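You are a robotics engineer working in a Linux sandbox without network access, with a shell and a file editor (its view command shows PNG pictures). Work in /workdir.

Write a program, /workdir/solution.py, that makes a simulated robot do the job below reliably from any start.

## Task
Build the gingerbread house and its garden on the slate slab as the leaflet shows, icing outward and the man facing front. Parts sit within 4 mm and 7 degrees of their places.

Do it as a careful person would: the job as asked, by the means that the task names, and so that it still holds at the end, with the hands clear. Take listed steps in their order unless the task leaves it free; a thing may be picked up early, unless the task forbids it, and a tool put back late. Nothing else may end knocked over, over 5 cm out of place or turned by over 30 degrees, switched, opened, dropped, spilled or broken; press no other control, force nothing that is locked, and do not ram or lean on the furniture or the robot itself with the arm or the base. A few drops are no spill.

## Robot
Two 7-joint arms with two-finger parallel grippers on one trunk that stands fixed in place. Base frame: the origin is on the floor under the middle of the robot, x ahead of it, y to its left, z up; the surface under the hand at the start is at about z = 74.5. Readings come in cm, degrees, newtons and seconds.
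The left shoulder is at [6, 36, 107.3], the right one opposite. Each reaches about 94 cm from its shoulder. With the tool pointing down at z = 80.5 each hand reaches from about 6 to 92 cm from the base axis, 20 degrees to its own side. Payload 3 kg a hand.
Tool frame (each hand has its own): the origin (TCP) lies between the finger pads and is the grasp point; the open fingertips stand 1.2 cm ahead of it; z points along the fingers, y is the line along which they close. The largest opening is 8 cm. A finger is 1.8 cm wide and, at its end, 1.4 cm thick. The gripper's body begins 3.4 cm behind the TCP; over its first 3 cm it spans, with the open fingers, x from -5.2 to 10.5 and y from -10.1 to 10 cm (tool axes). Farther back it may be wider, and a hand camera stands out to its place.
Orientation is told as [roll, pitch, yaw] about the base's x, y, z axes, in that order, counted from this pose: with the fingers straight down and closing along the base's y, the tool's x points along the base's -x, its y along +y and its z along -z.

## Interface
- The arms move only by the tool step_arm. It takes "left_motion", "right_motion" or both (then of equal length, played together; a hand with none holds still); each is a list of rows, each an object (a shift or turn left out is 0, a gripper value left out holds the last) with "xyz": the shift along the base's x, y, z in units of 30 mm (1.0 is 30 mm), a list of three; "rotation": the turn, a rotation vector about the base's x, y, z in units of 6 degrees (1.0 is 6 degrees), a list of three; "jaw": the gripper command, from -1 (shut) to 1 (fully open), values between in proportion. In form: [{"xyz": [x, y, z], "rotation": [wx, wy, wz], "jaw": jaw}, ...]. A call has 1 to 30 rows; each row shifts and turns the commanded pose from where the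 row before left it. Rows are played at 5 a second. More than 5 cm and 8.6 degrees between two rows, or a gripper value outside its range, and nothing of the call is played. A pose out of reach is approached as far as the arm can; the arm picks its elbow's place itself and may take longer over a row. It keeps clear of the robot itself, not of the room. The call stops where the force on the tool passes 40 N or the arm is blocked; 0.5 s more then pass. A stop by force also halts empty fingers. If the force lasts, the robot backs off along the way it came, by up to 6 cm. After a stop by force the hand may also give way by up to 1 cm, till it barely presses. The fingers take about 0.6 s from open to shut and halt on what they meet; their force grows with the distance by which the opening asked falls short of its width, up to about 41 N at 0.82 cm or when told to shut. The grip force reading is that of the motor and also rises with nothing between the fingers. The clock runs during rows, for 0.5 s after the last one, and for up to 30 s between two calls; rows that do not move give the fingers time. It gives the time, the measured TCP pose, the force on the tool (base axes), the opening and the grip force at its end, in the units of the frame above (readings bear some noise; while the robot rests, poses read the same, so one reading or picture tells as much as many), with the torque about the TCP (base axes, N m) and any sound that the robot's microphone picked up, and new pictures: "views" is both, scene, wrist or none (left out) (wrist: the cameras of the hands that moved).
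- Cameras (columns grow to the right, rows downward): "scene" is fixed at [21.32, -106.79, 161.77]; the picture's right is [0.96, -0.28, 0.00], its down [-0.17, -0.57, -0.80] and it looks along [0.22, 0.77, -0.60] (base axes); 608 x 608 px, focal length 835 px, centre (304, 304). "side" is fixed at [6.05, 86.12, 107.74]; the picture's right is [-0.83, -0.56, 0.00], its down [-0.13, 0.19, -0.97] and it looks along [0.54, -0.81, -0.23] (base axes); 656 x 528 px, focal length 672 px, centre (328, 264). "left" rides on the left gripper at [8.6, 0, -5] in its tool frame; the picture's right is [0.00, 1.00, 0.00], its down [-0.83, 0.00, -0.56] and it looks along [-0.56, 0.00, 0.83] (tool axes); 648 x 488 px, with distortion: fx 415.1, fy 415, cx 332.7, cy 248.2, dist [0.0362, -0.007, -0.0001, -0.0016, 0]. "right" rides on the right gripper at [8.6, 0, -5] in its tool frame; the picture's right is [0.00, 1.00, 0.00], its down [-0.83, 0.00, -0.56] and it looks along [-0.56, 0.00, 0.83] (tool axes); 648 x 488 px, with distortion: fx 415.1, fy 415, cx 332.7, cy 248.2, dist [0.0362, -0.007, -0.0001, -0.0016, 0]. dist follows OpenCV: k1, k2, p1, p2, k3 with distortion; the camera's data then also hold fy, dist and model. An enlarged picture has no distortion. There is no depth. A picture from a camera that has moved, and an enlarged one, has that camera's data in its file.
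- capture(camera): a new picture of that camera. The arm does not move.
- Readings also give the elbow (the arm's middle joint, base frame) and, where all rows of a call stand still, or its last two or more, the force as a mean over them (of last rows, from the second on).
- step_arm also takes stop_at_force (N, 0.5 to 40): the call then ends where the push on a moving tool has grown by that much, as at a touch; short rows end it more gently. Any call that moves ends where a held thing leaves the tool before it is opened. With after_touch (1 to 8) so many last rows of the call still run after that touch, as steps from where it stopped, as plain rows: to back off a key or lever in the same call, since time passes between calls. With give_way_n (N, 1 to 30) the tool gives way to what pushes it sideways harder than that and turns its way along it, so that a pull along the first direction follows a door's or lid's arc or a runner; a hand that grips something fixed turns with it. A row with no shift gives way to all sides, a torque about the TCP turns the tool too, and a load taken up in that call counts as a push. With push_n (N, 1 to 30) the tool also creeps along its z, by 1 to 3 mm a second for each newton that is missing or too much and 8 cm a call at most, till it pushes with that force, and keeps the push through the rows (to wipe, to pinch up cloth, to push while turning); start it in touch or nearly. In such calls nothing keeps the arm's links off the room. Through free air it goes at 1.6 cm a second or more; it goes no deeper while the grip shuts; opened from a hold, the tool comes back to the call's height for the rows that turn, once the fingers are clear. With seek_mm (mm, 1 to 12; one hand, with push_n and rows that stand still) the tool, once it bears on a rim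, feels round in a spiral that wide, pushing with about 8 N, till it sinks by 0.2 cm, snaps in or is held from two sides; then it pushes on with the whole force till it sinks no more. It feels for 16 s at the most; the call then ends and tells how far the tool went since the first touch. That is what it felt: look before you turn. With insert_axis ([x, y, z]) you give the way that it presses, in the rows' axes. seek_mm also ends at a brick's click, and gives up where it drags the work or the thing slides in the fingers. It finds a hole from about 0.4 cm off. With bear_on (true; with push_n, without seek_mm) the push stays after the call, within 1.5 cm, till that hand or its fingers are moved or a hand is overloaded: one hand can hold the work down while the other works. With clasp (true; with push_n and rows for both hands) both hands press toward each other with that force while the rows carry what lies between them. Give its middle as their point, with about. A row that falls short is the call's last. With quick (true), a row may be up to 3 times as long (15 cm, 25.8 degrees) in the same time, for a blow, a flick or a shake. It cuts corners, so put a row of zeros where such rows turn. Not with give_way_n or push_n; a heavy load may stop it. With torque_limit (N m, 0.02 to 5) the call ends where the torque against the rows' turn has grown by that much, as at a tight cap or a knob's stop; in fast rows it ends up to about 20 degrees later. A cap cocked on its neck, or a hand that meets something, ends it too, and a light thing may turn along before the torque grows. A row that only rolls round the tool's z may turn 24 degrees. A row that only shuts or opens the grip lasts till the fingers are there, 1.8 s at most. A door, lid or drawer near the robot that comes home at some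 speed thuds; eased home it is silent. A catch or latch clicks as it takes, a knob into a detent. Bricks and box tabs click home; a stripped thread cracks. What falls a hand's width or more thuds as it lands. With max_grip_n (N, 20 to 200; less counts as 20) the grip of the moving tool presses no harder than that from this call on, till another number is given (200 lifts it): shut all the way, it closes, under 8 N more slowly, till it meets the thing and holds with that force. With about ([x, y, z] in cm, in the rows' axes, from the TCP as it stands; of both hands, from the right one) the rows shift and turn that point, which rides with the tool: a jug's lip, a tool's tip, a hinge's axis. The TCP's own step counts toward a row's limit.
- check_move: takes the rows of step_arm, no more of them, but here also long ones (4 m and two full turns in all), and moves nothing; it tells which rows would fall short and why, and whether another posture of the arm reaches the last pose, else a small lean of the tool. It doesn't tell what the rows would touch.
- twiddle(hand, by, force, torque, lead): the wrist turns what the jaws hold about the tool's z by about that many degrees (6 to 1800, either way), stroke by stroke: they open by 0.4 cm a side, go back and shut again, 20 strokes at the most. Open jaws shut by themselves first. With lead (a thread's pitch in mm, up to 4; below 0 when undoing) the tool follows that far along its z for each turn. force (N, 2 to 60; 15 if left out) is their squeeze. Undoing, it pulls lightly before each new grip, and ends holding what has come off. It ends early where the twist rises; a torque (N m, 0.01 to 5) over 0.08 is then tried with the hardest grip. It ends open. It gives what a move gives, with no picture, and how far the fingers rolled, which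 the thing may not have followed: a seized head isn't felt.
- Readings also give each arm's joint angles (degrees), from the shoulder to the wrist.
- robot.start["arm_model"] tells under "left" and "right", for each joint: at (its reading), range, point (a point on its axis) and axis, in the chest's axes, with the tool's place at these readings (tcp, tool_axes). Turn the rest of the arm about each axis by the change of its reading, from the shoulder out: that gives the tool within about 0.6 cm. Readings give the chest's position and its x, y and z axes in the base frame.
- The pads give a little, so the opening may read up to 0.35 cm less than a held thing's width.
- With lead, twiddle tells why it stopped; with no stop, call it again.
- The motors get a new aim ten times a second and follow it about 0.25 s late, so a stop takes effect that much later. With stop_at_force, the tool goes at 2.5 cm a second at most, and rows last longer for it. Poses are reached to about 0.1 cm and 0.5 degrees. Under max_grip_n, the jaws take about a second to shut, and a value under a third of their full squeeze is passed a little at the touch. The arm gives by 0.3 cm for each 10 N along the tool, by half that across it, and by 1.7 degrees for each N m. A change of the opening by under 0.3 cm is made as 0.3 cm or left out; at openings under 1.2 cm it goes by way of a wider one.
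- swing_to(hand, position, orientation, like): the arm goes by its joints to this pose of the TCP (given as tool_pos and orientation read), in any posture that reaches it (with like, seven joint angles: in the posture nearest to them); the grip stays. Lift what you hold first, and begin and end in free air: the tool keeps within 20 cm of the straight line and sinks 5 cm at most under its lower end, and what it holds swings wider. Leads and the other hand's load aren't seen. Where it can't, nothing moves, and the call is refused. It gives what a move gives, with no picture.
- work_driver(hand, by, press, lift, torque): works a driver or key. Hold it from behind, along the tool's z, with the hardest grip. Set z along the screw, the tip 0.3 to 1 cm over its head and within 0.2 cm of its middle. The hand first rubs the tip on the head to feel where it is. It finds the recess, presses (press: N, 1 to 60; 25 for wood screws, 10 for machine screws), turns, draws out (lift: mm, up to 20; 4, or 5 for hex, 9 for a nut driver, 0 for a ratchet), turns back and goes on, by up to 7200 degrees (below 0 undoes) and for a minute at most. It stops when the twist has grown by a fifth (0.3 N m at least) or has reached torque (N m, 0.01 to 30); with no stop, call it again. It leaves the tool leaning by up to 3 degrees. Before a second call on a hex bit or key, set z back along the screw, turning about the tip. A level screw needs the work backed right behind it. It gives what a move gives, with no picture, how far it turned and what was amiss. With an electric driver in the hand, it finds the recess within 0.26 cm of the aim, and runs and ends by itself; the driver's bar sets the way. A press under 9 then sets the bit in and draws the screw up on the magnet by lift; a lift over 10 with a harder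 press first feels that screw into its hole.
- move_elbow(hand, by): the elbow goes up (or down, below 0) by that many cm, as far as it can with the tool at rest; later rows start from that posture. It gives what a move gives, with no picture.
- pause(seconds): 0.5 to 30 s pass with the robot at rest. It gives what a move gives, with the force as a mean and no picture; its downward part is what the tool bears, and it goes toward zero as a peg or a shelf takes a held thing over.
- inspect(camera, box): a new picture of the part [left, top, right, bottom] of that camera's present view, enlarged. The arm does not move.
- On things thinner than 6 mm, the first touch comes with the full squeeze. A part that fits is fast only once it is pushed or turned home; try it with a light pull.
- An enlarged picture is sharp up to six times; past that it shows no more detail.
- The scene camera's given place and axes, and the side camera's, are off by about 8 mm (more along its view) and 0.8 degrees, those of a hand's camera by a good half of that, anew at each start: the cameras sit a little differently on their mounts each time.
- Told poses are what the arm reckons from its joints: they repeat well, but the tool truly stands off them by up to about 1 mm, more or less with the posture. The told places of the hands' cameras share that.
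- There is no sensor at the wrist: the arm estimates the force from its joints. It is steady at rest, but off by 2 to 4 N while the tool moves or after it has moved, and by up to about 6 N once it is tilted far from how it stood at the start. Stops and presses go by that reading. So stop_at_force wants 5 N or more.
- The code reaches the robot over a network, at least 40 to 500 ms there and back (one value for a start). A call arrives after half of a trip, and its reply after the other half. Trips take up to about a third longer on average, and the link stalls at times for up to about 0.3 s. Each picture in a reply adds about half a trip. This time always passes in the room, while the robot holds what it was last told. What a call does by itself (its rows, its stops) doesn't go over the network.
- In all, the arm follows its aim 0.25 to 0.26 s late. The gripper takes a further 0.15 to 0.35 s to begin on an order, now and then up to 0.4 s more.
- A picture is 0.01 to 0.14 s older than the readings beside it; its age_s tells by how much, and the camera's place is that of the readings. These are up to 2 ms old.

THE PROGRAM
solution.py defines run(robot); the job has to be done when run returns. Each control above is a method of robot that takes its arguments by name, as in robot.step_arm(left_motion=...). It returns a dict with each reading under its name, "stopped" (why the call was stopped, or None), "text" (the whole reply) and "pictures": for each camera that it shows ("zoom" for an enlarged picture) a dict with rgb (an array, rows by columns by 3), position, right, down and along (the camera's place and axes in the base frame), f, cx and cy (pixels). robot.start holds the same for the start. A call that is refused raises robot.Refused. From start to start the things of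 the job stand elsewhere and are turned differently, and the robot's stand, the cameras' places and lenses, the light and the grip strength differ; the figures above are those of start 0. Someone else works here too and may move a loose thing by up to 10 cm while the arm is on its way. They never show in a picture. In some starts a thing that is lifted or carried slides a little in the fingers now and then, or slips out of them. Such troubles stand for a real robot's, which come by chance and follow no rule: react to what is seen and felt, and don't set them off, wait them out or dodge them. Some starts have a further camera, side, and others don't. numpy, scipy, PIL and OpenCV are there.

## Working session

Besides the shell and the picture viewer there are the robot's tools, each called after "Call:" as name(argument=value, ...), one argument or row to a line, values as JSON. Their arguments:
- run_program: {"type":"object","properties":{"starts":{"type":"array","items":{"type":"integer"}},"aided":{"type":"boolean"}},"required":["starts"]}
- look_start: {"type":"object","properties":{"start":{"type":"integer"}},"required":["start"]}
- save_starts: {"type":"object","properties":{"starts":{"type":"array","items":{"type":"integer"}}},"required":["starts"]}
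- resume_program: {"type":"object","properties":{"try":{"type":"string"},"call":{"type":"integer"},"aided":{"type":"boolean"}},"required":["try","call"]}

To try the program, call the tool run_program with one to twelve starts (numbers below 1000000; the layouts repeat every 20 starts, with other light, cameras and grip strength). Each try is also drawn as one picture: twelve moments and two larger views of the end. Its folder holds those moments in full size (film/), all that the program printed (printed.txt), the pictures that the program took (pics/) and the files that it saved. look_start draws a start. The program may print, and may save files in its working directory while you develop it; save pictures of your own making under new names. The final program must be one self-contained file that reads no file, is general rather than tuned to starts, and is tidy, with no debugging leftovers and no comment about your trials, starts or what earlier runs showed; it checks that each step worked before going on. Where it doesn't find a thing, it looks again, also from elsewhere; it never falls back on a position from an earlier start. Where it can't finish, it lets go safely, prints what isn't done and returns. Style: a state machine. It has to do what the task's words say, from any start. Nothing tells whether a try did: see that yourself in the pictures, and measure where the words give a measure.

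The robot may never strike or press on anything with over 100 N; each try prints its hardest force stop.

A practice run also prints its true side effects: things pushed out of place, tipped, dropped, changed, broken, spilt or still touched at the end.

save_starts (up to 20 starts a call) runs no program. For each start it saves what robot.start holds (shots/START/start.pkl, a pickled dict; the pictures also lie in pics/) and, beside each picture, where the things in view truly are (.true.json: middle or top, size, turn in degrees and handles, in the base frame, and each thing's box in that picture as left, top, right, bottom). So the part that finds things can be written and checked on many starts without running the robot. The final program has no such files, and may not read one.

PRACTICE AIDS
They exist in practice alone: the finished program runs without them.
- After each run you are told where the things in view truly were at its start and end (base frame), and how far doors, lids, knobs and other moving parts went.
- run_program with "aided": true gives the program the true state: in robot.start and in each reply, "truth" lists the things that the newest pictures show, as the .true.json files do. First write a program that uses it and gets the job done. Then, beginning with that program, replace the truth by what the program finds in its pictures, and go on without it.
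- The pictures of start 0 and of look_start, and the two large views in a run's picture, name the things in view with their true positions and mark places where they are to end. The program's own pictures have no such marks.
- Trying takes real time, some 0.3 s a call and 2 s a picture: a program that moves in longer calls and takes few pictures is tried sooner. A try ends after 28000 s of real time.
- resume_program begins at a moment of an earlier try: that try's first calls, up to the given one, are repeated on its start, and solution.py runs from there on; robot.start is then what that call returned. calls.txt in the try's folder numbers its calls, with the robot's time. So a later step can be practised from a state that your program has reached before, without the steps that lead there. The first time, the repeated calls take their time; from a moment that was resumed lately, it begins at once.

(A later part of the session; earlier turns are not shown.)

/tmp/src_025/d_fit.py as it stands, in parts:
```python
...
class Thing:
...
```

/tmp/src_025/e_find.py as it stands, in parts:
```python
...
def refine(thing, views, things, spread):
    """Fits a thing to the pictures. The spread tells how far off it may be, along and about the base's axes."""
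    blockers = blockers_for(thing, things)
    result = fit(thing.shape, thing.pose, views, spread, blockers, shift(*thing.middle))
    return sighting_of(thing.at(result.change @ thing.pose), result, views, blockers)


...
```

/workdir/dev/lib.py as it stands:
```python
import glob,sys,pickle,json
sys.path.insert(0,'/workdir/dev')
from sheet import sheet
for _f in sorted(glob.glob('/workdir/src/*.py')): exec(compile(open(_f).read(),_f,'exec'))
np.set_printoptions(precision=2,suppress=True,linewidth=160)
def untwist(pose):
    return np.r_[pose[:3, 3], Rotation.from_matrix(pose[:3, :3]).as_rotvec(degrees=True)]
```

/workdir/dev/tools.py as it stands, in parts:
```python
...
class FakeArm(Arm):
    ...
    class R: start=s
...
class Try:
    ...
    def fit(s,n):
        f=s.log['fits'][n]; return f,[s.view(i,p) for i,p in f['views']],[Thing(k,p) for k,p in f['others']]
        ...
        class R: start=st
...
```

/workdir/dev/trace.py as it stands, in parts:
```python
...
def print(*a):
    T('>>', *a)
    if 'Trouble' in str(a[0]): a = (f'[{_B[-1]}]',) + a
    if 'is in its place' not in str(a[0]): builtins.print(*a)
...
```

Call:
run_program(
  starts=[104,105,106,107,108,109,110,111,113,114,117,119],
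)

```text
start 104: the program ran to its end; ended at 1031 s after 677 calls; force stops 0; side effects: none; picture: runs/025_start104/film.png
truly, at the start (base frame, cm): slate slab middle [49.4, 8.3, 75.6], turned -93.0 degrees; gingerbread wall middle [35.1, 36.8, 78.3], turned -92.0 degrees; gingerbread door gable middle [49.6, 36.2, 80.9], turned -92.0 degrees; short biscuit tree middle [35.5, 48.2, 78.3], turned -92.0 degrees; tall biscuit tree middle [50.0, 47.7, 79.3], turned -92.0 degrees; gingerbread roof middle [36.8, -15.1, 76.4], turned 103.0 degrees; gingerbread wall middle [42.1, 36.5, 78.3], turned -92.0 degrees; gingerbread plain gable middle [57.6, 35.9, 80.9], turned -92.0 degrees; short biscuit tree middle [42.5, 48.0, 78.3], turned -92.0 degrees; tall biscuit tree middle [58.0, 47.4, 79.3], turned -92.0 degrees; gingerbread roof middle [36.5, -34.5, 76.4], turned 39.0 degrees; gingerbread man middle [58.0, -17.5, 78.6], turned -90.0 degrees; chocolate biscuit fence middle [58.0, -27.5, 77.0], turned -90.0 degrees; candy stick middle [51.5, -22.5, 76.6], turned 1.0 degrees; gingerbread leaflet middle [82.9, 11.6, 87.8], turned -107.0 degrees; first biscuit board middle [46.7, 40.3, 75.3], turned -92.0 degrees
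truly, at the end (base frame, cm): slate slab middle [49.4, 8.3, 75.6], turned -93.0 degrees; gingerbread wall middle [52.1, 12.6, 78.9], turned 177.0 degrees; gingerbread door gable middle [47.4, 8.4, 81.5], turned -93.0 degrees; short biscuit tree middle [52.8, -3.2, 78.9], turned 87.0 degrees; tall biscuit tree middle [52.9, -3.2, 79.9], turned -3.0 degrees; gingerbread roof middle [51.7, 4.6, 85.6], turned 87.0 degrees; gingerbread wall middle [51.7, 3.6, 78.9], turned -3.0 degrees; gingerbread plain gable middle [56.4, 7.9, 81.5], turned 87.0 degrees; short biscuit tree middle [54.0, 19.2, 78.9], turned -93.0 degrees; tall biscuit tree middle [54.0, 19.2, 79.9], turned 177.0 degrees; gingerbread roof middle [52.1, 11.7, 85.6], turned 87.0 degrees; gingerbread man middle [43.0, 17.1, 79.2], turned -93.0 degrees; chocolate biscuit fence middle [42.0, 0.2, 77.6], turned 87.0 degrees; candy stick middle [51.9, 8.1, 87.7], turned -93.0 degrees; first biscuit board middle [46.7, 40.3, 75.3], turned -92.0 degrees
truly, parts that move: pink mailer left inner wall turns from 90 (shut) to 0 (open) degrees: 0 at the start, 0 to 0 on the way, 0 at the end
The left wall is in its place.
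The right wall is in its place.
The door gable is in its place.
The plain gable is in its place.
The left roof is in its place.
The right roof is in its place.
The candy stick is in its place.
The right short tree is in its place.
The left short tree is in its place.
The right tall tree is in its place.
The left tall tree is in its place.
The man is in its place.
The fence is in its place.
The house and its garden are built.

start 105: the program ran to its end; ended at 1007 s after 632 calls; force stops 0; side effects: none; picture: runs/025_start105/film.png
truly, at the start (base frame, cm): slate slab middle [46.1, -5.7, 75.6], turned -88.0 degrees; gingerbread wall middle [35.6, 23.0, 78.3], turned -89.0 degrees; gingerbread door gable middle [50.1, 23.2, 80.9], turned -89.0 degrees; short biscuit tree middle [35.4, 34.5, 78.3], turned -89.0 degrees; tall biscuit tree middle [49.9, 34.7, 79.3], turned -89.0 degrees; gingerbread roof middle [34.0, -30.4, 76.4], turned -177.0 degrees; gingerbread wall middle [42.6, 23.1, 78.3], turned -89.0 degrees; gingerbread plain gable middle [58.1, 23.4, 80.9], turned -89.0 degrees; short biscuit tree middle [42.4, 34.6, 78.3], turned -89.0 degrees; tall biscuit tree middle [57.9, 34.9, 79.3], turned -89.0 degrees; gingerbread roof middle [43.2, -47.1, 76.4], turned 178.0 degrees; gingerbread man middle [58.0, -32.5, 78.6], turned -90.0 degrees; chocolate biscuit fence middle [58.0, -42.5, 77.0], turned -90.0 degrees; candy stick middle [51.5, -37.5, 76.6], turned 0.0 degrees; first biscuit board middle [47.1, 27.2, 75.3], turned -89.0 degrees; gingerbread leaflet middle [84.0, -8.0, 87.8], turned -92.0 degrees
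truly, at the end (base frame, cm): slate slab middle [46.1, -5.7, 75.6], turned -88.0 degrees; gingerbread wall middle [48.4, -1.1, 78.9], turned -178.0 degrees; gingerbread door gable middle [44.1, -5.8, 81.5], turned -88.0 degrees; short biscuit tree middle [50.5, -16.8, 78.9], turned -88.0 degrees; tall biscuit tree middle [50.5, -16.8, 79.9], turned -178.0 degrees; gingerbread roof middle [48.6, -2.0, 85.6], turned 92.0 degrees; gingerbread wall middle [48.8, -10.1, 78.9], turned 2.0 degrees; gingerbread plain gable middle [53.1, -5.4, 81.5], turned 92.0 degrees; short biscuit tree middle [49.7, 5.7, 78.9], turned 92.0 degrees; tall biscuit tree middle [49.7, 5.6, 79.9], turned -177.0 degrees; gingerbread roof middle [48.7, -9.1, 85.6], turned -88.0 degrees; gingerbread man middle [38.8, 2.5, 79.2], turned -87.0 degrees; chocolate biscuit fence middle [39.5, -14.5, 77.6], turned 92.0 degrees; candy stick middle [48.6, -5.6, 87.7], turned -88.0 degrees; second biscuit board middle [47.0, -38.5, 75.4], turned -90.0 degrees
The left wall is in its place.
The right wall is in its place.
The door gable is in its place.
The plain gable is in its place.
The left roof is in its place.
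The right roof is in its place.
The candy stick is in its place.
The right short tree is in its place.
The left short tree is in its place.
The right tall tree is in its place.
The left tall tree is in its place.
The man is in its place.
The fence is in its place.
The house and its garden are built.

start 106: the program ran to its end; ended at 1274 s after 648 calls; force stops 0; side effects: none; picture: runs/025_start106/film.png
truly, at the start (base frame, cm): slate slab middle [52.5, 4.7, 75.6], turned -90.0 degrees; gingerbread wall middle [39.7, 30.6, 78.3], turned -87.0 degrees; gingerbread door gable middle [54.2, 31.4, 80.9], turned -87.0 degrees; short biscuit tree middle [39.1, 42.1, 78.3], turned -87.0 degrees; tall biscuit tree middle [53.5, 42.9, 79.3], turned -87.0 degrees; gingerbread roof middle [41.0, -22.7, 76.4], turned -135.0 degrees; gingerbread wall middle [46.7, 31.0, 78.3], turned -87.0 degrees; gingerbread plain gable middle [62.1, 31.8, 80.9], turned -87.0 degrees; short biscuit tree middle [46.1, 42.5, 78.3], turned -87.0 degrees; tall biscuit tree middle [61.5, 43.3, 79.3], turned -87.0 degrees; gingerbread roof middle [46.7, -39.4, 76.4], turned 89.0 degrees; gingerbread man middle [63.1, -23.3, 78.6], turned -91.0 degrees; chocolate biscuit fence middle [62.9, -33.3, 77.0], turned -91.0 degrees; candy stick middle [56.5, -28.2, 76.6], turned 0.0 degrees; first biscuit board middle [50.9, 35.2, 75.3], turned -87.0 degrees; second biscuit board middle [52.0, -29.1, 75.4], turned -91.0 degrees
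truly, at the end (base frame, cm): slate slab middle [52.5, 4.7, 75.6], turned -90.0 degrees; gingerbread wall middle [55.0, 9.1, 78.9], turned -180.0 degrees; gingerbread door gable middle [50.4, 4.7, 81.5], turned -90.0 degrees; short biscuit tree middle [56.5, -6.6, 78.9], turned 90.0 degrees; tall biscuit tree middle [56.5, -6.7, 79.9], turned 180.0 degrees; gingerbread roof middle [55.0, 8.2, 85.6], turned 90.0 degrees; gingerbread wall middle [55.0, 0.1, 78.9], turned 0.0 degrees; gingerbread plain gable middle [59.4, 4.7, 81.5], turned 90.0 degrees; short biscuit tree middle [56.4, 15.9, 78.9], turned -90.0 degrees; tall biscuit tree middle [56.4, 15.8, 79.9], turned -180.0 degrees; gingerbread roof middle [55.0, 1.1, 85.6], turned 90.0 degrees; gingerbread man middle [45.4, 13.1, 79.2], turned -90.0 degrees; chocolate biscuit fence middle [45.5, -3.8, 77.6], turned 90.0 degrees; candy stick middle [55.0, 4.7, 87.7], turned 90.0 degrees; first biscuit board middle [51.0, 35.2, 75.3], turned -87.0 degrees
The left wall is in its place.
The right wall is in its place.
The door gable is in its place.
The plain gable is in its place.
The left roof is in its place.
The right roof is in its place.
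The candy stick is in its place.
The right short tree is in its place.
Trouble: the short tree slipped out of the fingers
The left short tree is in its place.
The right tall tree is in its place.
The left tall tree is in its place.
Trouble: the man slipped out of the fingers
The fence is in its place.
The house and its garden are built.

start 107: the program ran to its end; ended at 1154 s after 758 calls; force stops 0; side effects: none; picture: runs/025_start107/film.png
truly, at the start (base frame, cm): slate slab middle [38.5, -4.8, 75.6], turned -89.0 degrees; gingerbread wall middle [31.0, 21.2, 78.3], turned -91.0 degrees; gingerbread door gable middle [45.5, 20.9, 80.9], turned -91.0 degrees; short biscuit tree middle [31.2, 32.7, 78.3], turned -91.0 degrees; tall biscuit tree middle [45.7, 32.4, 79.3], turned -91.0 degrees; gingerbread roof middle [27.6, -29.7, 76.4], turned -5.0 degrees; gingerbread wall middle [38.0, 21.1, 78.3], turned -91.0 degrees; gingerbread plain gable middle [53.5, 20.8, 80.9], turned -91.0 degrees; short biscuit tree middle [38.2, 32.6, 78.3], turned -91.0 degrees; tall biscuit tree middle [53.7, 32.3, 79.3], turned -91.0 degrees; gingerbread roof middle [37.7, -44.6, 76.4], turned -28.0 degrees; gingerbread man middle [53.7, -34.4, 78.6], turned -98.0 degrees; chocolate biscuit fence middle [52.3, -44.3, 77.0], turned -98.0 degrees; candy stick middle [46.6, -38.5, 76.6], turned -8.0 degrees; gingerbread leaflet middle [75.4, -7.3, 87.8], turned -87.0 degrees; first biscuit board middle [42.5, 25.0, 75.3], turned -91.0 degrees
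truly, at the end (base frame, cm): slate slab middle [38.5, -4.8, 75.6], turned -89.0 degrees; gingerbread wall middle [40.9, -0.3, 78.9], turned -180.0 degrees; gingerbread door gable middle [36.4, -4.9, 81.5], turned -90.0 degrees; short biscuit tree middle [42.5, -16.0, 78.9], turned -89.0 degrees; tall biscuit tree middle [42.5, -16.0, 79.9], turned 1.0 degrees; gingerbread roof middle [41.0, -1.3, 85.6], turned -90.0 degrees; gingerbread wall middle [41.0, -9.3, 78.9], turned 0.0 degrees; gingerbread plain gable middle [45.5, -4.8, 81.5], turned 90.0 degrees; short biscuit tree middle [42.3, 6.5, 78.9], turned 91.0 degrees; tall biscuit tree middle [42.4, 6.5, 79.9], turned -179.0 degrees; gingerbread roof middle [40.9, -8.4, 85.6], turned 90.0 degrees; gingerbread man middle [31.4, 3.7, 79.2], turned -89.0 degrees; chocolate biscuit fence middle [31.5, -13.3, 77.6], turned 91.0 degrees; candy stick middle [41.1, -4.9, 87.7], turned 91.0 degrees; second biscuit board middle [42.0, -38.8, 75.4], turned -98.0 degrees
The left wall is in its place.
The right wall is in its place.
The door gable is in its place.
The plain gable is in its place.
Trouble: the left arm finds no clear way
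The left roof is in its place.
The right roof is in its place.
The candy stick is in its place.
The right short tree is in its place.
The left short tree is in its place.
The right tall tree is in its place.
The left tall tree is in its place.
The man is in its place.
The fence is in its place.
The house and its garden are built.

start 108: the program ran to its end; ended at 1147 s after 665 calls; force stops 0; side effects: none; picture: runs/025_start108/film.png
truly, at the start (base frame, cm): slate slab middle [52.9, -5.1, 75.6], turned -88.0 degrees; gingerbread wall middle [41.9, 21.7, 78.3], turned -92.0 degrees; gingerbread door gable middle [56.4, 21.2, 80.9], turned -92.0 degrees; short biscuit tree middle [42.3, 33.2, 78.3], turned -92.0 degrees; tall biscuit tree middle [56.8, 32.7, 79.3], turned -92.0 degrees; gingerbread roof middle [43.2, -30.9, 76.4], turned -95.0 degrees; gingerbread wall middle [48.9, 21.5, 78.3], turned -92.0 degrees; gingerbread plain gable middle [64.4, 20.9, 80.9], turned -92.0 degrees; short biscuit tree middle [49.3, 33.0, 78.3], turned -92.0 degrees; tall biscuit tree middle [64.8, 32.4, 79.3], turned -92.0 degrees; gingerbread roof middle [42.3, -41.9, 76.4], turned -95.0 degrees; gingerbread man middle [61.1, -33.0, 78.6], turned -95.0 degrees; chocolate biscuit fence middle [60.3, -42.9, 77.0], turned -95.0 degrees; candy stick middle [54.2, -37.4, 76.6], turned -7.0 degrees; first biscuit board middle [53.5, 25.3, 75.3], turned -92.0 degrees; gingerbread leaflet middle [86.7, -12.7, 87.8], turned -90.0 degrees
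truly, at the end (base frame, cm): slate slab middle [52.9, -5.1, 75.6], turned -88.0 degrees; gingerbread wall middle [55.2, -0.5, 78.9], turned -178.0 degrees; gingerbread door gable middle [50.9, -5.1, 81.5], turned -88.0 degrees; short biscuit tree middle [57.3, -16.2, 78.9], turned -88.0 degrees; tall biscuit tree middle [57.3, -16.3, 79.9], turned -178.0 degrees; gingerbread roof middle [55.5, -8.5, 85.6], turned -88.0 degrees; gingerbread wall middle [55.5, -9.5, 78.9], turned 2.0 degrees; gingerbread plain gable middle [59.9, -4.8, 81.5], turned 92.0 degrees; short biscuit tree middle [56.5, 6.3, 78.9], turned -88.0 degrees; tall biscuit tree middle [56.5, 6.3, 79.9], turned -178.0 degrees; gingerbread roof middle [55.3, -1.4, 85.6], turned -88.0 degrees; gingerbread man middle [45.5, 3.1, 79.2], turned -88.0 degrees; chocolate biscuit fence middle [46.2, -13.8, 77.6], turned 92.0 degrees; candy stick middle [55.5, -5.0, 87.7], turned -88.0 degrees; second biscuit board middle [49.7, -38.0, 75.4], turned -95.0 degrees
The left wall is in its place.
The right wall is in its place.
The door gable is in its place.
The plain gable is in its place.
Trouble: the roof is no longer where it was
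The left roof is in its place.
The right roof is in its place.
The candy stick is in its place.
The right short tree is in its place.
The left short tree is in its place.
The right tall tree is in its place.
The left tall tree is in its place.
The man is in its place.
The fence is in its place.
The house and its garden are built.

start 109: the program ran to its end; ended at 990 s after 638 calls; force stops 0; side effects: none; picture: runs/025_start109/film.png
truly, at the start (base frame, cm): slate slab middle [51.0, 3.4, 75.6], turned -99.0 degrees; gingerbread wall middle [41.9, 32.3, 78.3], turned -90.0 degrees; gingerbread door gable middle [56.4, 32.4, 80.9], turned -90.0 degrees; short biscuit tree middle [41.8, 43.8, 78.3], turned -90.0 degrees; tall biscuit tree middle [56.3, 43.9, 79.3], turned -90.0 degrees; gingerbread roof middle [40.7, -20.5, 76.4], turned 80.0 degrees; gingerbread wall middle [48.9, 32.3, 78.3], turned -90.0 degrees; gingerbread plain gable middle [64.4, 32.4, 80.9], turned -90.0 degrees; short biscuit tree middle [48.8, 43.8, 78.3], turned -90.0 degrees; tall biscuit tree middle [64.3, 43.9, 79.3], turned -90.0 degrees; gingerbread roof middle [46.5, -39.8, 76.4], turned 104.0 degrees; gingerbread man middle [63.2, -23.2, 78.6], turned -93.0 degrees; chocolate biscuit fence middle [62.7, -33.2, 77.0], turned -93.0 degrees; candy stick middle [56.5, -27.9, 76.6], turned -1.0 degrees; first biscuit board middle [53.4, 36.3, 75.3], turned -90.0 degrees; second biscuit board middle [51.9, -28.7, 75.4], turned -93.0 degrees
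truly, at the end (base frame, cm): slate slab middle [51.0, 3.4, 75.6], turned -99.0 degrees; gingerbread wall middle [54.2, 7.4, 78.9], turned 171.0 degrees; gingerbread door gable middle [49.0, 3.7, 81.5], turned -99.0 degrees; short biscuit tree middle [53.2, -8.4, 78.9], turned 81.0 degrees; tall biscuit tree middle [53.3, -8.4, 79.9], turned 171.0 degrees; gingerbread roof middle [54.1, 6.5, 85.6], turned -99.0 degrees; gingerbread wall middle [52.8, -1.5, 78.9], turned -9.0 degrees; gingerbread plain gable middle [57.9, 2.3, 81.5], turned 81.0 degrees; short biscuit tree middle [56.8, 13.8, 78.9], turned 81.0 degrees; tall biscuit tree middle [56.7, 13.8, 79.9], turned 171.0 degrees; gingerbread roof middle [52.9, -0.5, 85.6], turned -99.0 degrees; gingerbread man middle [45.5, 12.8, 79.2], turned -98.0 degrees; chocolate biscuit fence middle [42.8, -3.9, 77.6], turned 81.0 degrees; candy stick middle [53.6, 3.0, 87.7], turned 81.0 degrees; first biscuit board middle [53.4, 36.4, 75.3], turned -89.0 degrees
truly, parts that move: pink mailer left back ear turns from 90 (shut) to 0 (open) degrees: 0 at the start, 0 to 0 on the way, 0 at the end
The left wall is in its place.
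The right wall is in its place.
The door gable is in its place.
The plain gable is in its place.
The left roof is in its place.
The right roof is in its place.
The candy stick is in its place.
Trouble: the short tree slipped out of the fingers
The right short tree is in its place.
The left short tree is in its place.
The right tall tree is in its place.
The left tall tree is in its place.
The man is in its place.
The fence is in its place.
The house and its garden are built.

start 110: the program ran to its end; ended at 1311 s after 753 calls; force stops 0; side effects: none; picture: runs/025_start110/film.png
truly, at the start (base frame, cm): slate slab middle [50.4, -1.8, 75.6], turned -99.0 degrees; gingerbread wall middle [39.2, 25.5, 78.3], turned -86.0 degrees; gingerbread door gable middle [53.6, 26.6, 80.9], turned -86.0 degrees; short biscuit tree middle [38.3, 36.9, 78.3], turned -86.0 degrees; tall biscuit tree middle [52.8, 38.0, 79.3], turned -86.0 degrees; gingerbread roof middle [44.0, -31.7, 76.4], turned -85.0 degrees; gingerbread wall middle [46.1, 26.0, 78.3], turned -86.0 degrees; gingerbread plain gable middle [61.6, 27.2, 80.9], turned -86.0 degrees; short biscuit tree middle [45.3, 37.5, 78.3], turned -86.0 degrees; tall biscuit tree middle [60.7, 38.6, 79.3], turned -86.0 degrees; gingerbread roof middle [41.6, -44.3, 76.4], turned -178.0 degrees; gingerbread man middle [62.0, -30.7, 78.6], turned -85.0 degrees; chocolate biscuit fence middle [62.8, -40.6, 77.0], turned -85.0 degrees; candy stick middle [55.9, -36.2, 76.6], turned 4.0 degrees; first biscuit board middle [50.3, 30.3, 75.3], turned -86.0 degrees; second biscuit board middle [51.5, -37.6, 75.4], turned -85.0 degrees
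truly, at the end (base frame, cm): slate slab middle [50.4, -1.8, 75.6], turned -99.0 degrees; gingerbread wall middle [53.6, 2.3, 78.9], turned 171.0 degrees; gingerbread door gable middle [48.5, -1.4, 81.5], turned -99.0 degrees; short biscuit tree middle [52.5, -13.5, 78.9], turned -99.0 degrees; tall biscuit tree middle [52.4, -13.5, 79.9], turned 170.0 degrees; gingerbread roof middle [52.3, -5.7, 85.6], turned -99.0 degrees; gingerbread wall middle [52.2, -6.6, 78.9], turned -9.0 degrees; gingerbread plain gable middle [57.3, -2.9, 81.5], turned 81.0 degrees; short biscuit tree middle [56.1, 8.7, 78.9], turned -99.0 degrees; tall biscuit tree middle [56.1, 8.8, 79.9], turned 171.0 degrees; gingerbread roof middle [53.5, 1.3, 85.6], turned 81.0 degrees; gingerbread man middle [44.9, 7.7, 79.2], turned -99.0 degrees; chocolate biscuit fence middle [42.1, -9.0, 77.6], turned 81.0 degrees; candy stick middle [52.9, -2.2, 87.8], turned 80.0 degrees; second biscuit board middle [51.5, -37.6, 75.4], turned -85.0 degrees
Trouble: the wall slipped out of the fingers
The left wall is in its place.
The right wall is in its place.
The door gable is in its place.
The plain gable is in its place.
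The left roof is in its place.
Trouble: the roof is no longer where it was
The right roof is in its place.
The candy stick is in its place.
The right short tree is in its place.
The left short tree is in its place.
Trouble: the left arm was stopped on its way
Trouble: the tall tree slipped out of the fingers
Trouble: the fingers met something at the tall tree
The right tall tree is in its place.
The left tall tree is in its place.
The man is in its place.
The fence is in its place.
The house and its garden are built.

start 111: the program ran to its end; ended at 972 s after 623 calls; force stops 0; side effects: none; picture: runs/025_start111/film.png
truly, at the start (base frame, cm): slate slab middle [56.6, -1.2, 75.6], turned -83.0 degrees; gingerbread wall middle [46.6, 26.6, 78.3], turned -87.0 degrees; gingerbread door gable middle [61.0, 27.3, 80.9], turned -87.0 degrees; short biscuit tree middle [46.1, 38.1, 78.3], turned -87.0 degrees; tall biscuit tree middle [60.5, 38.7, 79.3], turned -87.0 degrees; gingerbread roof middle [52.8, -24.6, 76.4], turned -102.0 degrees; gingerbread wall middle [53.6, 26.9, 78.3], turned -87.0 degrees; gingerbread plain gable middle [69.0, 27.6, 80.9], turned -87.0 degrees; short biscuit tree middle [53.0, 38.4, 78.3], turned -87.0 degrees; tall biscuit tree middle [68.5, 39.1, 79.3], turned -87.0 degrees; gingerbread roof middle [43.2, -40.5, 76.4], turned 175.0 degrees; gingerbread man middle [68.4, -29.0, 78.6], turned -95.0 degrees; chocolate biscuit fence middle [67.5, -38.9, 77.0], turned -95.0 degrees; candy stick middle [61.5, -33.4, 76.6], turned -6.0 degrees; second biscuit board middle [56.9, -33.9, 75.4], turned -95.0 degrees; first biscuit board middle [57.9, 31.1, 75.3], turned -87.0 degrees
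truly, at the end (base frame, cm): slate slab middle [56.6, -1.2, 75.6], turned -83.0 degrees; gingerbread wall middle [58.5, 3.5, 78.9], turned -173.0 degrees; gingerbread door gable middle [54.5, -1.5, 81.5], turned -83.0 degrees; short biscuit tree middle [62.0, -12.0, 78.9], turned 98.0 degrees; tall biscuit tree middle [61.9, -12.0, 79.9], turned -173.0 degrees; gingerbread roof middle [59.5, -4.4, 85.6], turned 97.0 degrees; gingerbread wall middle [59.6, -5.4, 78.9], turned 7.0 degrees; gingerbread plain gable middle [63.5, -0.4, 81.5], turned 97.0 degrees; short biscuit tree middle [59.1, 10.4, 78.9], turned 97.0 degrees; tall biscuit tree middle [59.1, 10.4, 79.9], turned -173.0 degrees; gingerbread roof middle [58.7, 2.6, 85.6], turned 97.0 degrees; gingerbread man middle [48.5, 6.3, 79.2], turned -83.0 degrees; chocolate biscuit fence middle [50.7, -10.5, 77.6], turned 97.0 degrees; candy stick middle [59.0, -0.9, 87.7], turned 97.0 degrees
The left wall is in its place.
The right wall is in its place.
The door gable is in its place.
The plain gable is in its place.
The left roof is in its place.
The right roof is in its place.
The candy stick is in its place.
The right short tree is in its place.
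The left short tree is in its place.
The right tall tree is in its place.
The left tall tree is in its place.
The man is in its place.
The fence is in its place.
The house and its garden are built.

start 113: the program ran to its end; ended at 1113 s after 600 calls; force stops 0; side effects: none; picture: runs/025_start113/film.png
truly, at the start (base frame, cm): slate slab middle [57.2, -2.3, 75.6], turned -90.0 degrees; gingerbread wall middle [45.5, 24.6, 78.3], turned -79.0 degrees; gingerbread door gable middle [59.7, 27.5, 80.9], turned -79.0 degrees; short biscuit tree middle [43.2, 35.9, 78.3], turned -79.0 degrees; tall biscuit tree middle [57.5, 38.8, 79.3], turned -79.0 degrees; gingerbread roof middle [42.7, -27.3, 76.3], turned -5.0 degrees; gingerbread wall middle [52.4, 26.0, 78.3], turned -79.0 degrees; gingerbread plain gable middle [67.6, 29.1, 80.9], turned -79.0 degrees; short biscuit tree middle [50.1, 37.3, 78.3], turned -79.0 degrees; tall biscuit tree middle [65.3, 40.4, 79.3], turned -79.0 degrees; gingerbread roof middle [49.9, -44.8, 76.4], turned 38.0 degrees; gingerbread man middle [69.0, -33.2, 78.6], turned -98.0 degrees; chocolate biscuit fence middle [67.7, -43.1, 77.0], turned -98.0 degrees; candy stick middle [61.9, -37.3, 76.6], turned -7.0 degrees; first biscuit board middle [56.0, 30.8, 75.3], turned -79.0 degrees; second biscuit board middle [57.3, -37.7, 75.4], turned -98.0 degrees
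truly, at the end (base frame, cm): slate slab middle [57.2, -2.3, 75.6], turned -90.0 degrees; gingerbread wall middle [59.7, 2.2, 78.9], turned 180.0 degrees; gingerbread door gable middle [55.2, -2.2, 81.5], turned -90.0 degrees; short biscuit tree middle [61.2, -13.5, 78.9], turned -90.0 degrees; tall biscuit tree middle [61.2, -13.6, 79.9], turned 180.0 degrees; gingerbread roof middle [59.7, 1.3, 85.6], turned -90.0 degrees; gingerbread wall middle [59.7, -6.8, 78.9], turned 0.0 degrees; gingerbread plain gable middle [64.1, -2.2, 81.5], turned 90.0 degrees; short biscuit tree middle [61.1, 9.0, 78.9], turned -89.0 degrees; tall biscuit tree middle [61.1, 9.0, 79.9], turned -180.0 degrees; gingerbread roof middle [59.7, -5.8, 85.6], turned 90.0 degrees; gingerbread man middle [50.2, 6.2, 79.2], turned -91.0 degrees; chocolate biscuit fence middle [50.2, -10.8, 77.6], turned 90.0 degrees; candy stick middle [59.7, -2.2, 87.7], turned -90.0 degrees; second biscuit board middle [57.4, -37.8, 75.4], turned -98.0 degrees
The left wall is in its place.
The right wall is in its place.
The door gable is in its place.
The plain gable is in its place.
The left roof is in its place.
The right roof is in its place.
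The candy stick is in its place.
The right short tree is in its place.
The left short tree is in its place.
The right tall tree is in its place.
The left tall tree is in its place.
The man is in its place.
The fence is in its place.
The house and its garden are built.

start 114: the program ran to its end; ended at 980 s after 619 calls; force stops 0; side effects: none; picture: runs/025_start114/film.png
truly, at the start (base frame, cm): slate slab middle [38.4, -2.9, 75.6], turned -87.0 degrees; gingerbread wall middle [31.3, 23.3, 78.3], turned -85.0 degrees; gingerbread door gable middle [45.7, 24.5, 80.9], turned -85.0 degrees; short biscuit tree middle [30.3, 34.8, 78.3], turned -85.0 degrees; tall biscuit tree middle [44.8, 36.0, 79.3], turned -85.0 degrees; gingerbread roof middle [35.5, -27.5, 76.4], turned -93.0 degrees; gingerbread wall middle [38.2, 23.9, 78.3], turned -85.0 degrees; gingerbread plain gable middle [53.7, 25.2, 80.9], turned -85.0 degrees; short biscuit tree middle [37.3, 35.4, 78.3], turned -85.0 degrees; tall biscuit tree middle [52.8, 36.6, 79.3], turned -85.0 degrees; gingerbread roof middle [32.4, -44.8, 76.4], turned -74.0 degrees; gingerbread man middle [53.4, -28.9, 78.6], turned -93.0 degrees; chocolate biscuit fence middle [52.9, -38.9, 77.0], turned -93.0 degrees; candy stick middle [46.7, -33.6, 76.6], turned -1.0 degrees; gingerbread leaflet middle [76.3, 0.9, 87.8], turned -94.0 degrees; first biscuit board middle [42.4, 28.3, 75.3], turned -85.0 degrees
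truly, at the end (base frame, cm): slate slab middle [38.4, -2.9, 75.6], turned -87.0 degrees; gingerbread wall middle [40.6, 1.7, 78.9], turned -177.0 degrees; gingerbread door gable middle [45.3, -2.5, 81.5], turned 93.0 degrees; short biscuit tree middle [42.9, -14.0, 78.9], turned -87.0 degrees; tall biscuit tree middle [42.9, -14.0, 79.9], turned -178.0 degrees; gingerbread roof middle [41.1, -6.3, 85.6], turned -87.0 degrees; gingerbread wall middle [41.1, -7.2, 78.9], turned 3.0 degrees; gingerbread plain gable middle [36.3, -2.9, 81.5], turned -87.0 degrees; short biscuit tree middle [41.8, 8.6, 78.9], turned 93.0 degrees; tall biscuit tree middle [41.8, 8.6, 79.9], turned -177.0 degrees; gingerbread roof middle [40.6, 0.8, 85.6], turned -87.0 degrees; gingerbread man middle [30.9, 5.3, 79.2], turned -87.0 degrees; chocolate biscuit fence middle [31.8, -11.7, 77.6], turned 93.0 degrees; candy stick middle [40.9, -2.7, 87.7], turned 93.0 degrees; second biscuit board middle [42.1, -34.3, 75.4], turned -93.0 degrees; first biscuit board middle [42.4, 28.3, 75.3], turned -85.0 degrees
truly, parts that move: pink mailer front wall turns from 90 (shut) to 0 (open) degrees: 0 at the start, 0 to 0 on the way, 0 at the end; pink mailer back wall turns from 90 (shut) to 0 (open) degrees: -0 at the start, -0 to -0 on the way, -0 at the end; pink mailer left front ear turns from 90 (shut) to 0 (open) degrees: -0 at the start, -0 to -0 on the way, -0 at the end
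The left wall is in its place.
The right wall is in its place.
The door gable is in its place.
The plain gable is in its place.
The left roof is in its place.
The right roof is in its place.
The candy stick is in its place.
The right short tree is in its place.
The left short tree is in its place.
The right tall tree is in its place.
The left tall tree is in its place.
The man is in its place.
The fence is in its place.
The house and its garden are built.

start 117: the program ran to its end; ended at 949 s after 629 calls; force stops 0; side effects: none; picture: runs/025_start117/film.png
truly, at the start (base frame, cm): slate slab middle [46.5, -6.4, 75.6], turned -82.0 degrees; gingerbread wall middle [36.0, 20.2, 78.3], turned -89.0 degrees; gingerbread door gable middle [50.5, 20.4, 80.9], turned -89.0 degrees; short biscuit tree middle [35.9, 31.7, 78.3], turned -89.0 degrees; tall biscuit tree middle [50.4, 31.9, 79.3], turned -89.0 degrees; gingerbread roof middle [39.4, -32.2, 76.4], turned -86.0 degrees; gingerbread wall middle [43.0, 20.3, 78.3], turned -89.0 degrees; gingerbread plain gable middle [58.5, 20.5, 80.9], turned -89.0 degrees; short biscuit tree middle [42.9, 31.8, 78.3], turned -89.0 degrees; tall biscuit tree middle [58.4, 32.0, 79.3], turned -89.0 degrees; gingerbread roof middle [39.1, -48.4, 76.4], turned -81.0 degrees; gingerbread man middle [57.4, -31.5, 78.6], turned -86.0 degrees; chocolate biscuit fence middle [58.1, -41.5, 77.0], turned -86.0 degrees; candy stick middle [51.3, -36.9, 76.6], turned 5.0 degrees; first biscuit board middle [47.5, 24.4, 75.3], turned -89.0 degrees; gingerbread leaflet middle [80.4, -5.5, 87.8], turned -87.0 degrees
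truly, at the end (base frame, cm): slate slab middle [46.5, -6.4, 75.6], turned -82.0 degrees; gingerbread wall middle [48.3, -1.6, 78.9], turned -172.0 degrees; gingerbread door gable middle [44.5, -6.7, 81.5], turned -82.0 degrees; short biscuit tree middle [52.1, -16.9, 78.9], turned -82.0 degrees; tall biscuit tree middle [52.1, -16.9, 79.9], turned 8.0 degrees; gingerbread roof middle [49.5, -9.6, 85.6], turned -82.0 degrees; gingerbread wall middle [49.6, -10.5, 78.9], turned 8.0 degrees; gingerbread plain gable middle [53.4, -5.4, 81.5], turned 98.0 degrees; short biscuit tree middle [48.8, 5.3, 78.9], turned -82.0 degrees; tall biscuit tree middle [48.8, 5.3, 79.9], turned -171.0 degrees; gingerbread roof middle [48.4, -2.5, 85.6], turned -82.0 degrees; gingerbread man middle [38.4, 1.0, 79.2], turned -81.0 degrees; chocolate biscuit fence middle [40.8, -15.8, 77.6], turned 98.0 degrees; candy stick middle [49.0, -6.1, 87.7], turned 98.0 degrees; second biscuit board middle [47.0, -38.2, 75.4], turned -86.0 degrees
The left wall is in its place.
The right wall is in its place.
The door gable is in its place.
The plain gable is in its place.
The left roof is in its place.
The right roof is in its place.
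The candy stick is in its place.
The right short tree is in its place.
The left short tree is in its place.
The right tall tree is in its place.
The left tall tree is in its place.
The man is in its place.
The fence is in its place.
The house and its garden are built.

start 119: the program ran to its end; ended at 1139 s after 672 calls; force stops 0; side effects: none; picture: runs/025_start119/film.png
truly, at the start (base frame, cm): slate slab middle [48.9, -7.6, 75.6], turned -85.0 degrees; gingerbread wall middle [42.1, 20.2, 78.3], turned -88.0 degrees; gingerbread door gable middle [56.6, 20.7, 80.9], turned -88.0 degrees; short biscuit tree middle [41.7, 31.7, 78.3], turned -88.0 degrees; tall biscuit tree middle [56.1, 32.2, 79.3], turned -88.0 degrees; gingerbread roof middle [47.0, -35.4, 76.4], turned -93.0 degrees; gingerbread wall middle [49.1, 20.4, 78.3], turned -88.0 degrees; gingerbread plain gable middle [64.5, 21.0, 80.9], turned -88.0 degrees; short biscuit tree middle [48.7, 31.9, 78.3], turned -88.0 degrees; tall biscuit tree middle [64.1, 32.4, 79.3], turned -88.0 degrees; gingerbread roof middle [39.7, -47.2, 76.4], turned -57.0 degrees; gingerbread man middle [63.4, -37.7, 78.6], turned -92.0 degrees; chocolate biscuit fence middle [63.1, -47.7, 77.0], turned -92.0 degrees; candy stick middle [56.7, -42.5, 76.6], turned -4.0 degrees; first biscuit board middle [53.4, 24.6, 75.3], turned -88.0 degrees; gingerbread leaflet middle [85.6, -10.9, 87.8], turned -94.0 degrees
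truly, at the end (base frame, cm): slate slab middle [48.9, -7.6, 75.6], turned -85.0 degrees; gingerbread wall middle [51.0, -2.9, 78.9], turned -176.0 degrees; gingerbread door gable middle [46.9, -7.8, 81.5], turned -85.0 degrees; short biscuit tree middle [53.8, -18.6, 78.9], turned -85.0 degrees; tall biscuit tree middle [53.8, -18.6, 79.9], turned -176.0 degrees; gingerbread roof middle [51.7, -11.0, 85.6], turned -86.0 degrees; gingerbread wall middle [51.8, -11.9, 78.9], turned 4.0 degrees; gingerbread plain gable middle [55.9, -7.1, 81.5], turned 95.0 degrees; short biscuit tree middle [52.0, 3.9, 78.9], turned -86.0 degrees; tall biscuit tree middle [52.0, 3.9, 79.9], turned -176.0 degrees; gingerbread roof middle [51.0, -3.9, 85.6], turned -86.0 degrees; gingerbread man middle [41.2, 0.2, 79.2], turned -85.0 degrees; chocolate biscuit fence middle [42.6, -16.6, 77.6], turned 95.0 degrees; candy stick middle [51.4, -7.4, 87.7], turned -86.0 degrees; second biscuit board middle [52.2, -43.3, 75.4], turned -92.0 degrees
The left wall is in its place.
The right wall is in its place.
The door gable is in its place.
The plain gable is in its place.
The left roof is in its place.
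The right roof is in its place.
Trouble: the stick slipped out of the fingers
The candy stick is in its place.
The right short tree is in its place.
The left short tree is in its place.
The right tall tree is in its place.
The left tall tree is in its place.
The man is in its place.
The fence is in its place.
The house and its garden are built.
```

```bash
cd /workdir; export PYTHONPATH=dev:/tmp:$PYTHONPATH; cat > /tmp/gb.py <<'E'
from tools import *
TW={'door gable':'plain gable','plain gable':'door gable','short tree':'tall tree','tall tree':'short tree'}
for d in sorted(glob.glob('/workdir/runs/02[04]_*'))[int(sys.argv[1])::2]:
    n=d.split('/')[-1]; R=Try(n); o=[]
    for k,f in enumerate(R.log['fits']):
        if 'gable' in f.get('kind','') and f['views'] and f['merit']>.4 and 'spread' in f and (st:=R.log['views'][f['views'][0][0]]['state']) in('check','locate','review'):
            f,V,O=R.fit(k); a=refine(Thing(f['kind'],f['result']),V,O,f['spread']); b=refine(Thing(TW[f['kind']],f['result']),V,O,f['spread'])
            o.append(f"{f['kind'][0]}{st[0]} {a.merit:.2f}/{a.seen:.0f} {b.merit:.2f}/{b.seen:.0f}")
    print(n[4:],' | '.join(o),flush=True)
E
(timeout 550 python3 /tmp/gb.py 0 > /tmp/a.txt & timeout 550 python3 /tmp/gb.py 1 > /tmp/b.txt; wait); cat /tmp/a.txt /tmp/b.txt; grep -n -i "stop\|left the" runs/025_start110/calls.txt | head; head -3 runs/025_start110/calls.txt
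```

```text
start32 dl 0.70/326 0.66/267 | dl 0.41/186 0.38/159 | dc 0.62/361 0.54/301 | pl 0.65/260 0.43/319 | pc 0.76/200 0.66/226
start34 dl 0.69/318 0.65/263 | dc 0.69/227 0.62/201 | pl 0.72/257 0.48/317 | pl 0.44/151 0.54/181 | pc 0.62/289 0.41/345
start36 dl 0.66/314 0.63/260 | dc 0.63/209 0.61/181 | pl 0.61/251 0.40/310 | pc 0.61/270 0.41/327
start38 dl 0.69/310 0.64/251 | dc 0.58/336 0.54/284 | pl 0.68/260 0.46/321 | pc 0.75/188 0.68/206
start40 dl 0.70/324 0.65/264 | dc 0.70/374 0.64/306 | pl 0.72/263 0.47/323 | pl 0.43/154 0.55/181 | pc 0.63/292 0.41/356
start42 dl 0.67/312 0.63/248 | dc 0.73/380 0.67/315 | pl 0.68/257 0.45/317 | pl 0.41/150 0.51/180 | pc 0.73/187 0.65/206
start52 dl 0.67/321 0.62/262 | dc 0.64/412 0.56/337 | pl 0.59/257 0.39/316 | pc 0.70/200 0.60/225
start56 dl 0.70/316 0.66/265 | dc 0.62/200 0.61/178 | pl 0.69/261 0.45/320 | pl 0.40/153 0.50/182 | pc 0.60/277 0.40/335
start33 dl 0.71/322 0.64/263 | dc 0.71/373 0.64/307 | pl 0.69/260 0.46/320 | pl 0.42/153 0.45/181 | pl 0.74/300 0.49/360 | pc 0.63/275 0.44/316
start35 dl 0.65/298 0.61/246 | dc 0.62/379 0.56/308 | pl 0.68/259 0.45/318 | pc 0.76/212 0.66/234
start37 dl 0.68/325 0.64/261 | dc 0.73/388 0.67/313 | pl 0.67/264 0.45/321 | pl 0.40/155 0.51/179 | pc 0.65/285 0.44/336 | pl 0.67/256 0.41/321 | pr 0.64/465 0.53/541 | dr 0.47/766 0.43/655 | dl 0.61/272 0.53/209 | pl 0.60/254 0.37/317
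start39 dl 0.69/317 0.62/258 | dc 0.67/379 0.62/300 | pl 0.63/257 0.41/316 | pc 0.62/296 0.41/349
start41 dl 0.69/321 0.63/260 | dc 0.76/382 0.69/316 | pl 0.72/262 0.47/323 | pl 0.42/153 0.52/184 | pc 0.81/174 0.71/197
start43 dl 0.67/317 0.63/257 | dc 0.69/346 0.61/283 | pl 0.72/259 0.47/319 | pl 0.43/152 0.55/181 | pc 0.62/301 0.40/372
start55 dl 0.70/315 0.64/259 | dl 0.40/174 0.38/152 | dc 0.64/355 0.57/295 | pl 0.70/258 0.46/317 | pl 0.41/153 0.52/182 | pc 0.75/207 0.66/230
start58 dl 0.70/322 0.65/260 | dc 0.65/340 0.58/287 | pl 0.74/262 0.49/320 | pl 0.45/153 0.57/179 | pc 0.76/182 0.68/202
1 1.5 s swing_to
2 2.9 s swing_to
3 4.3 s swing_to
```

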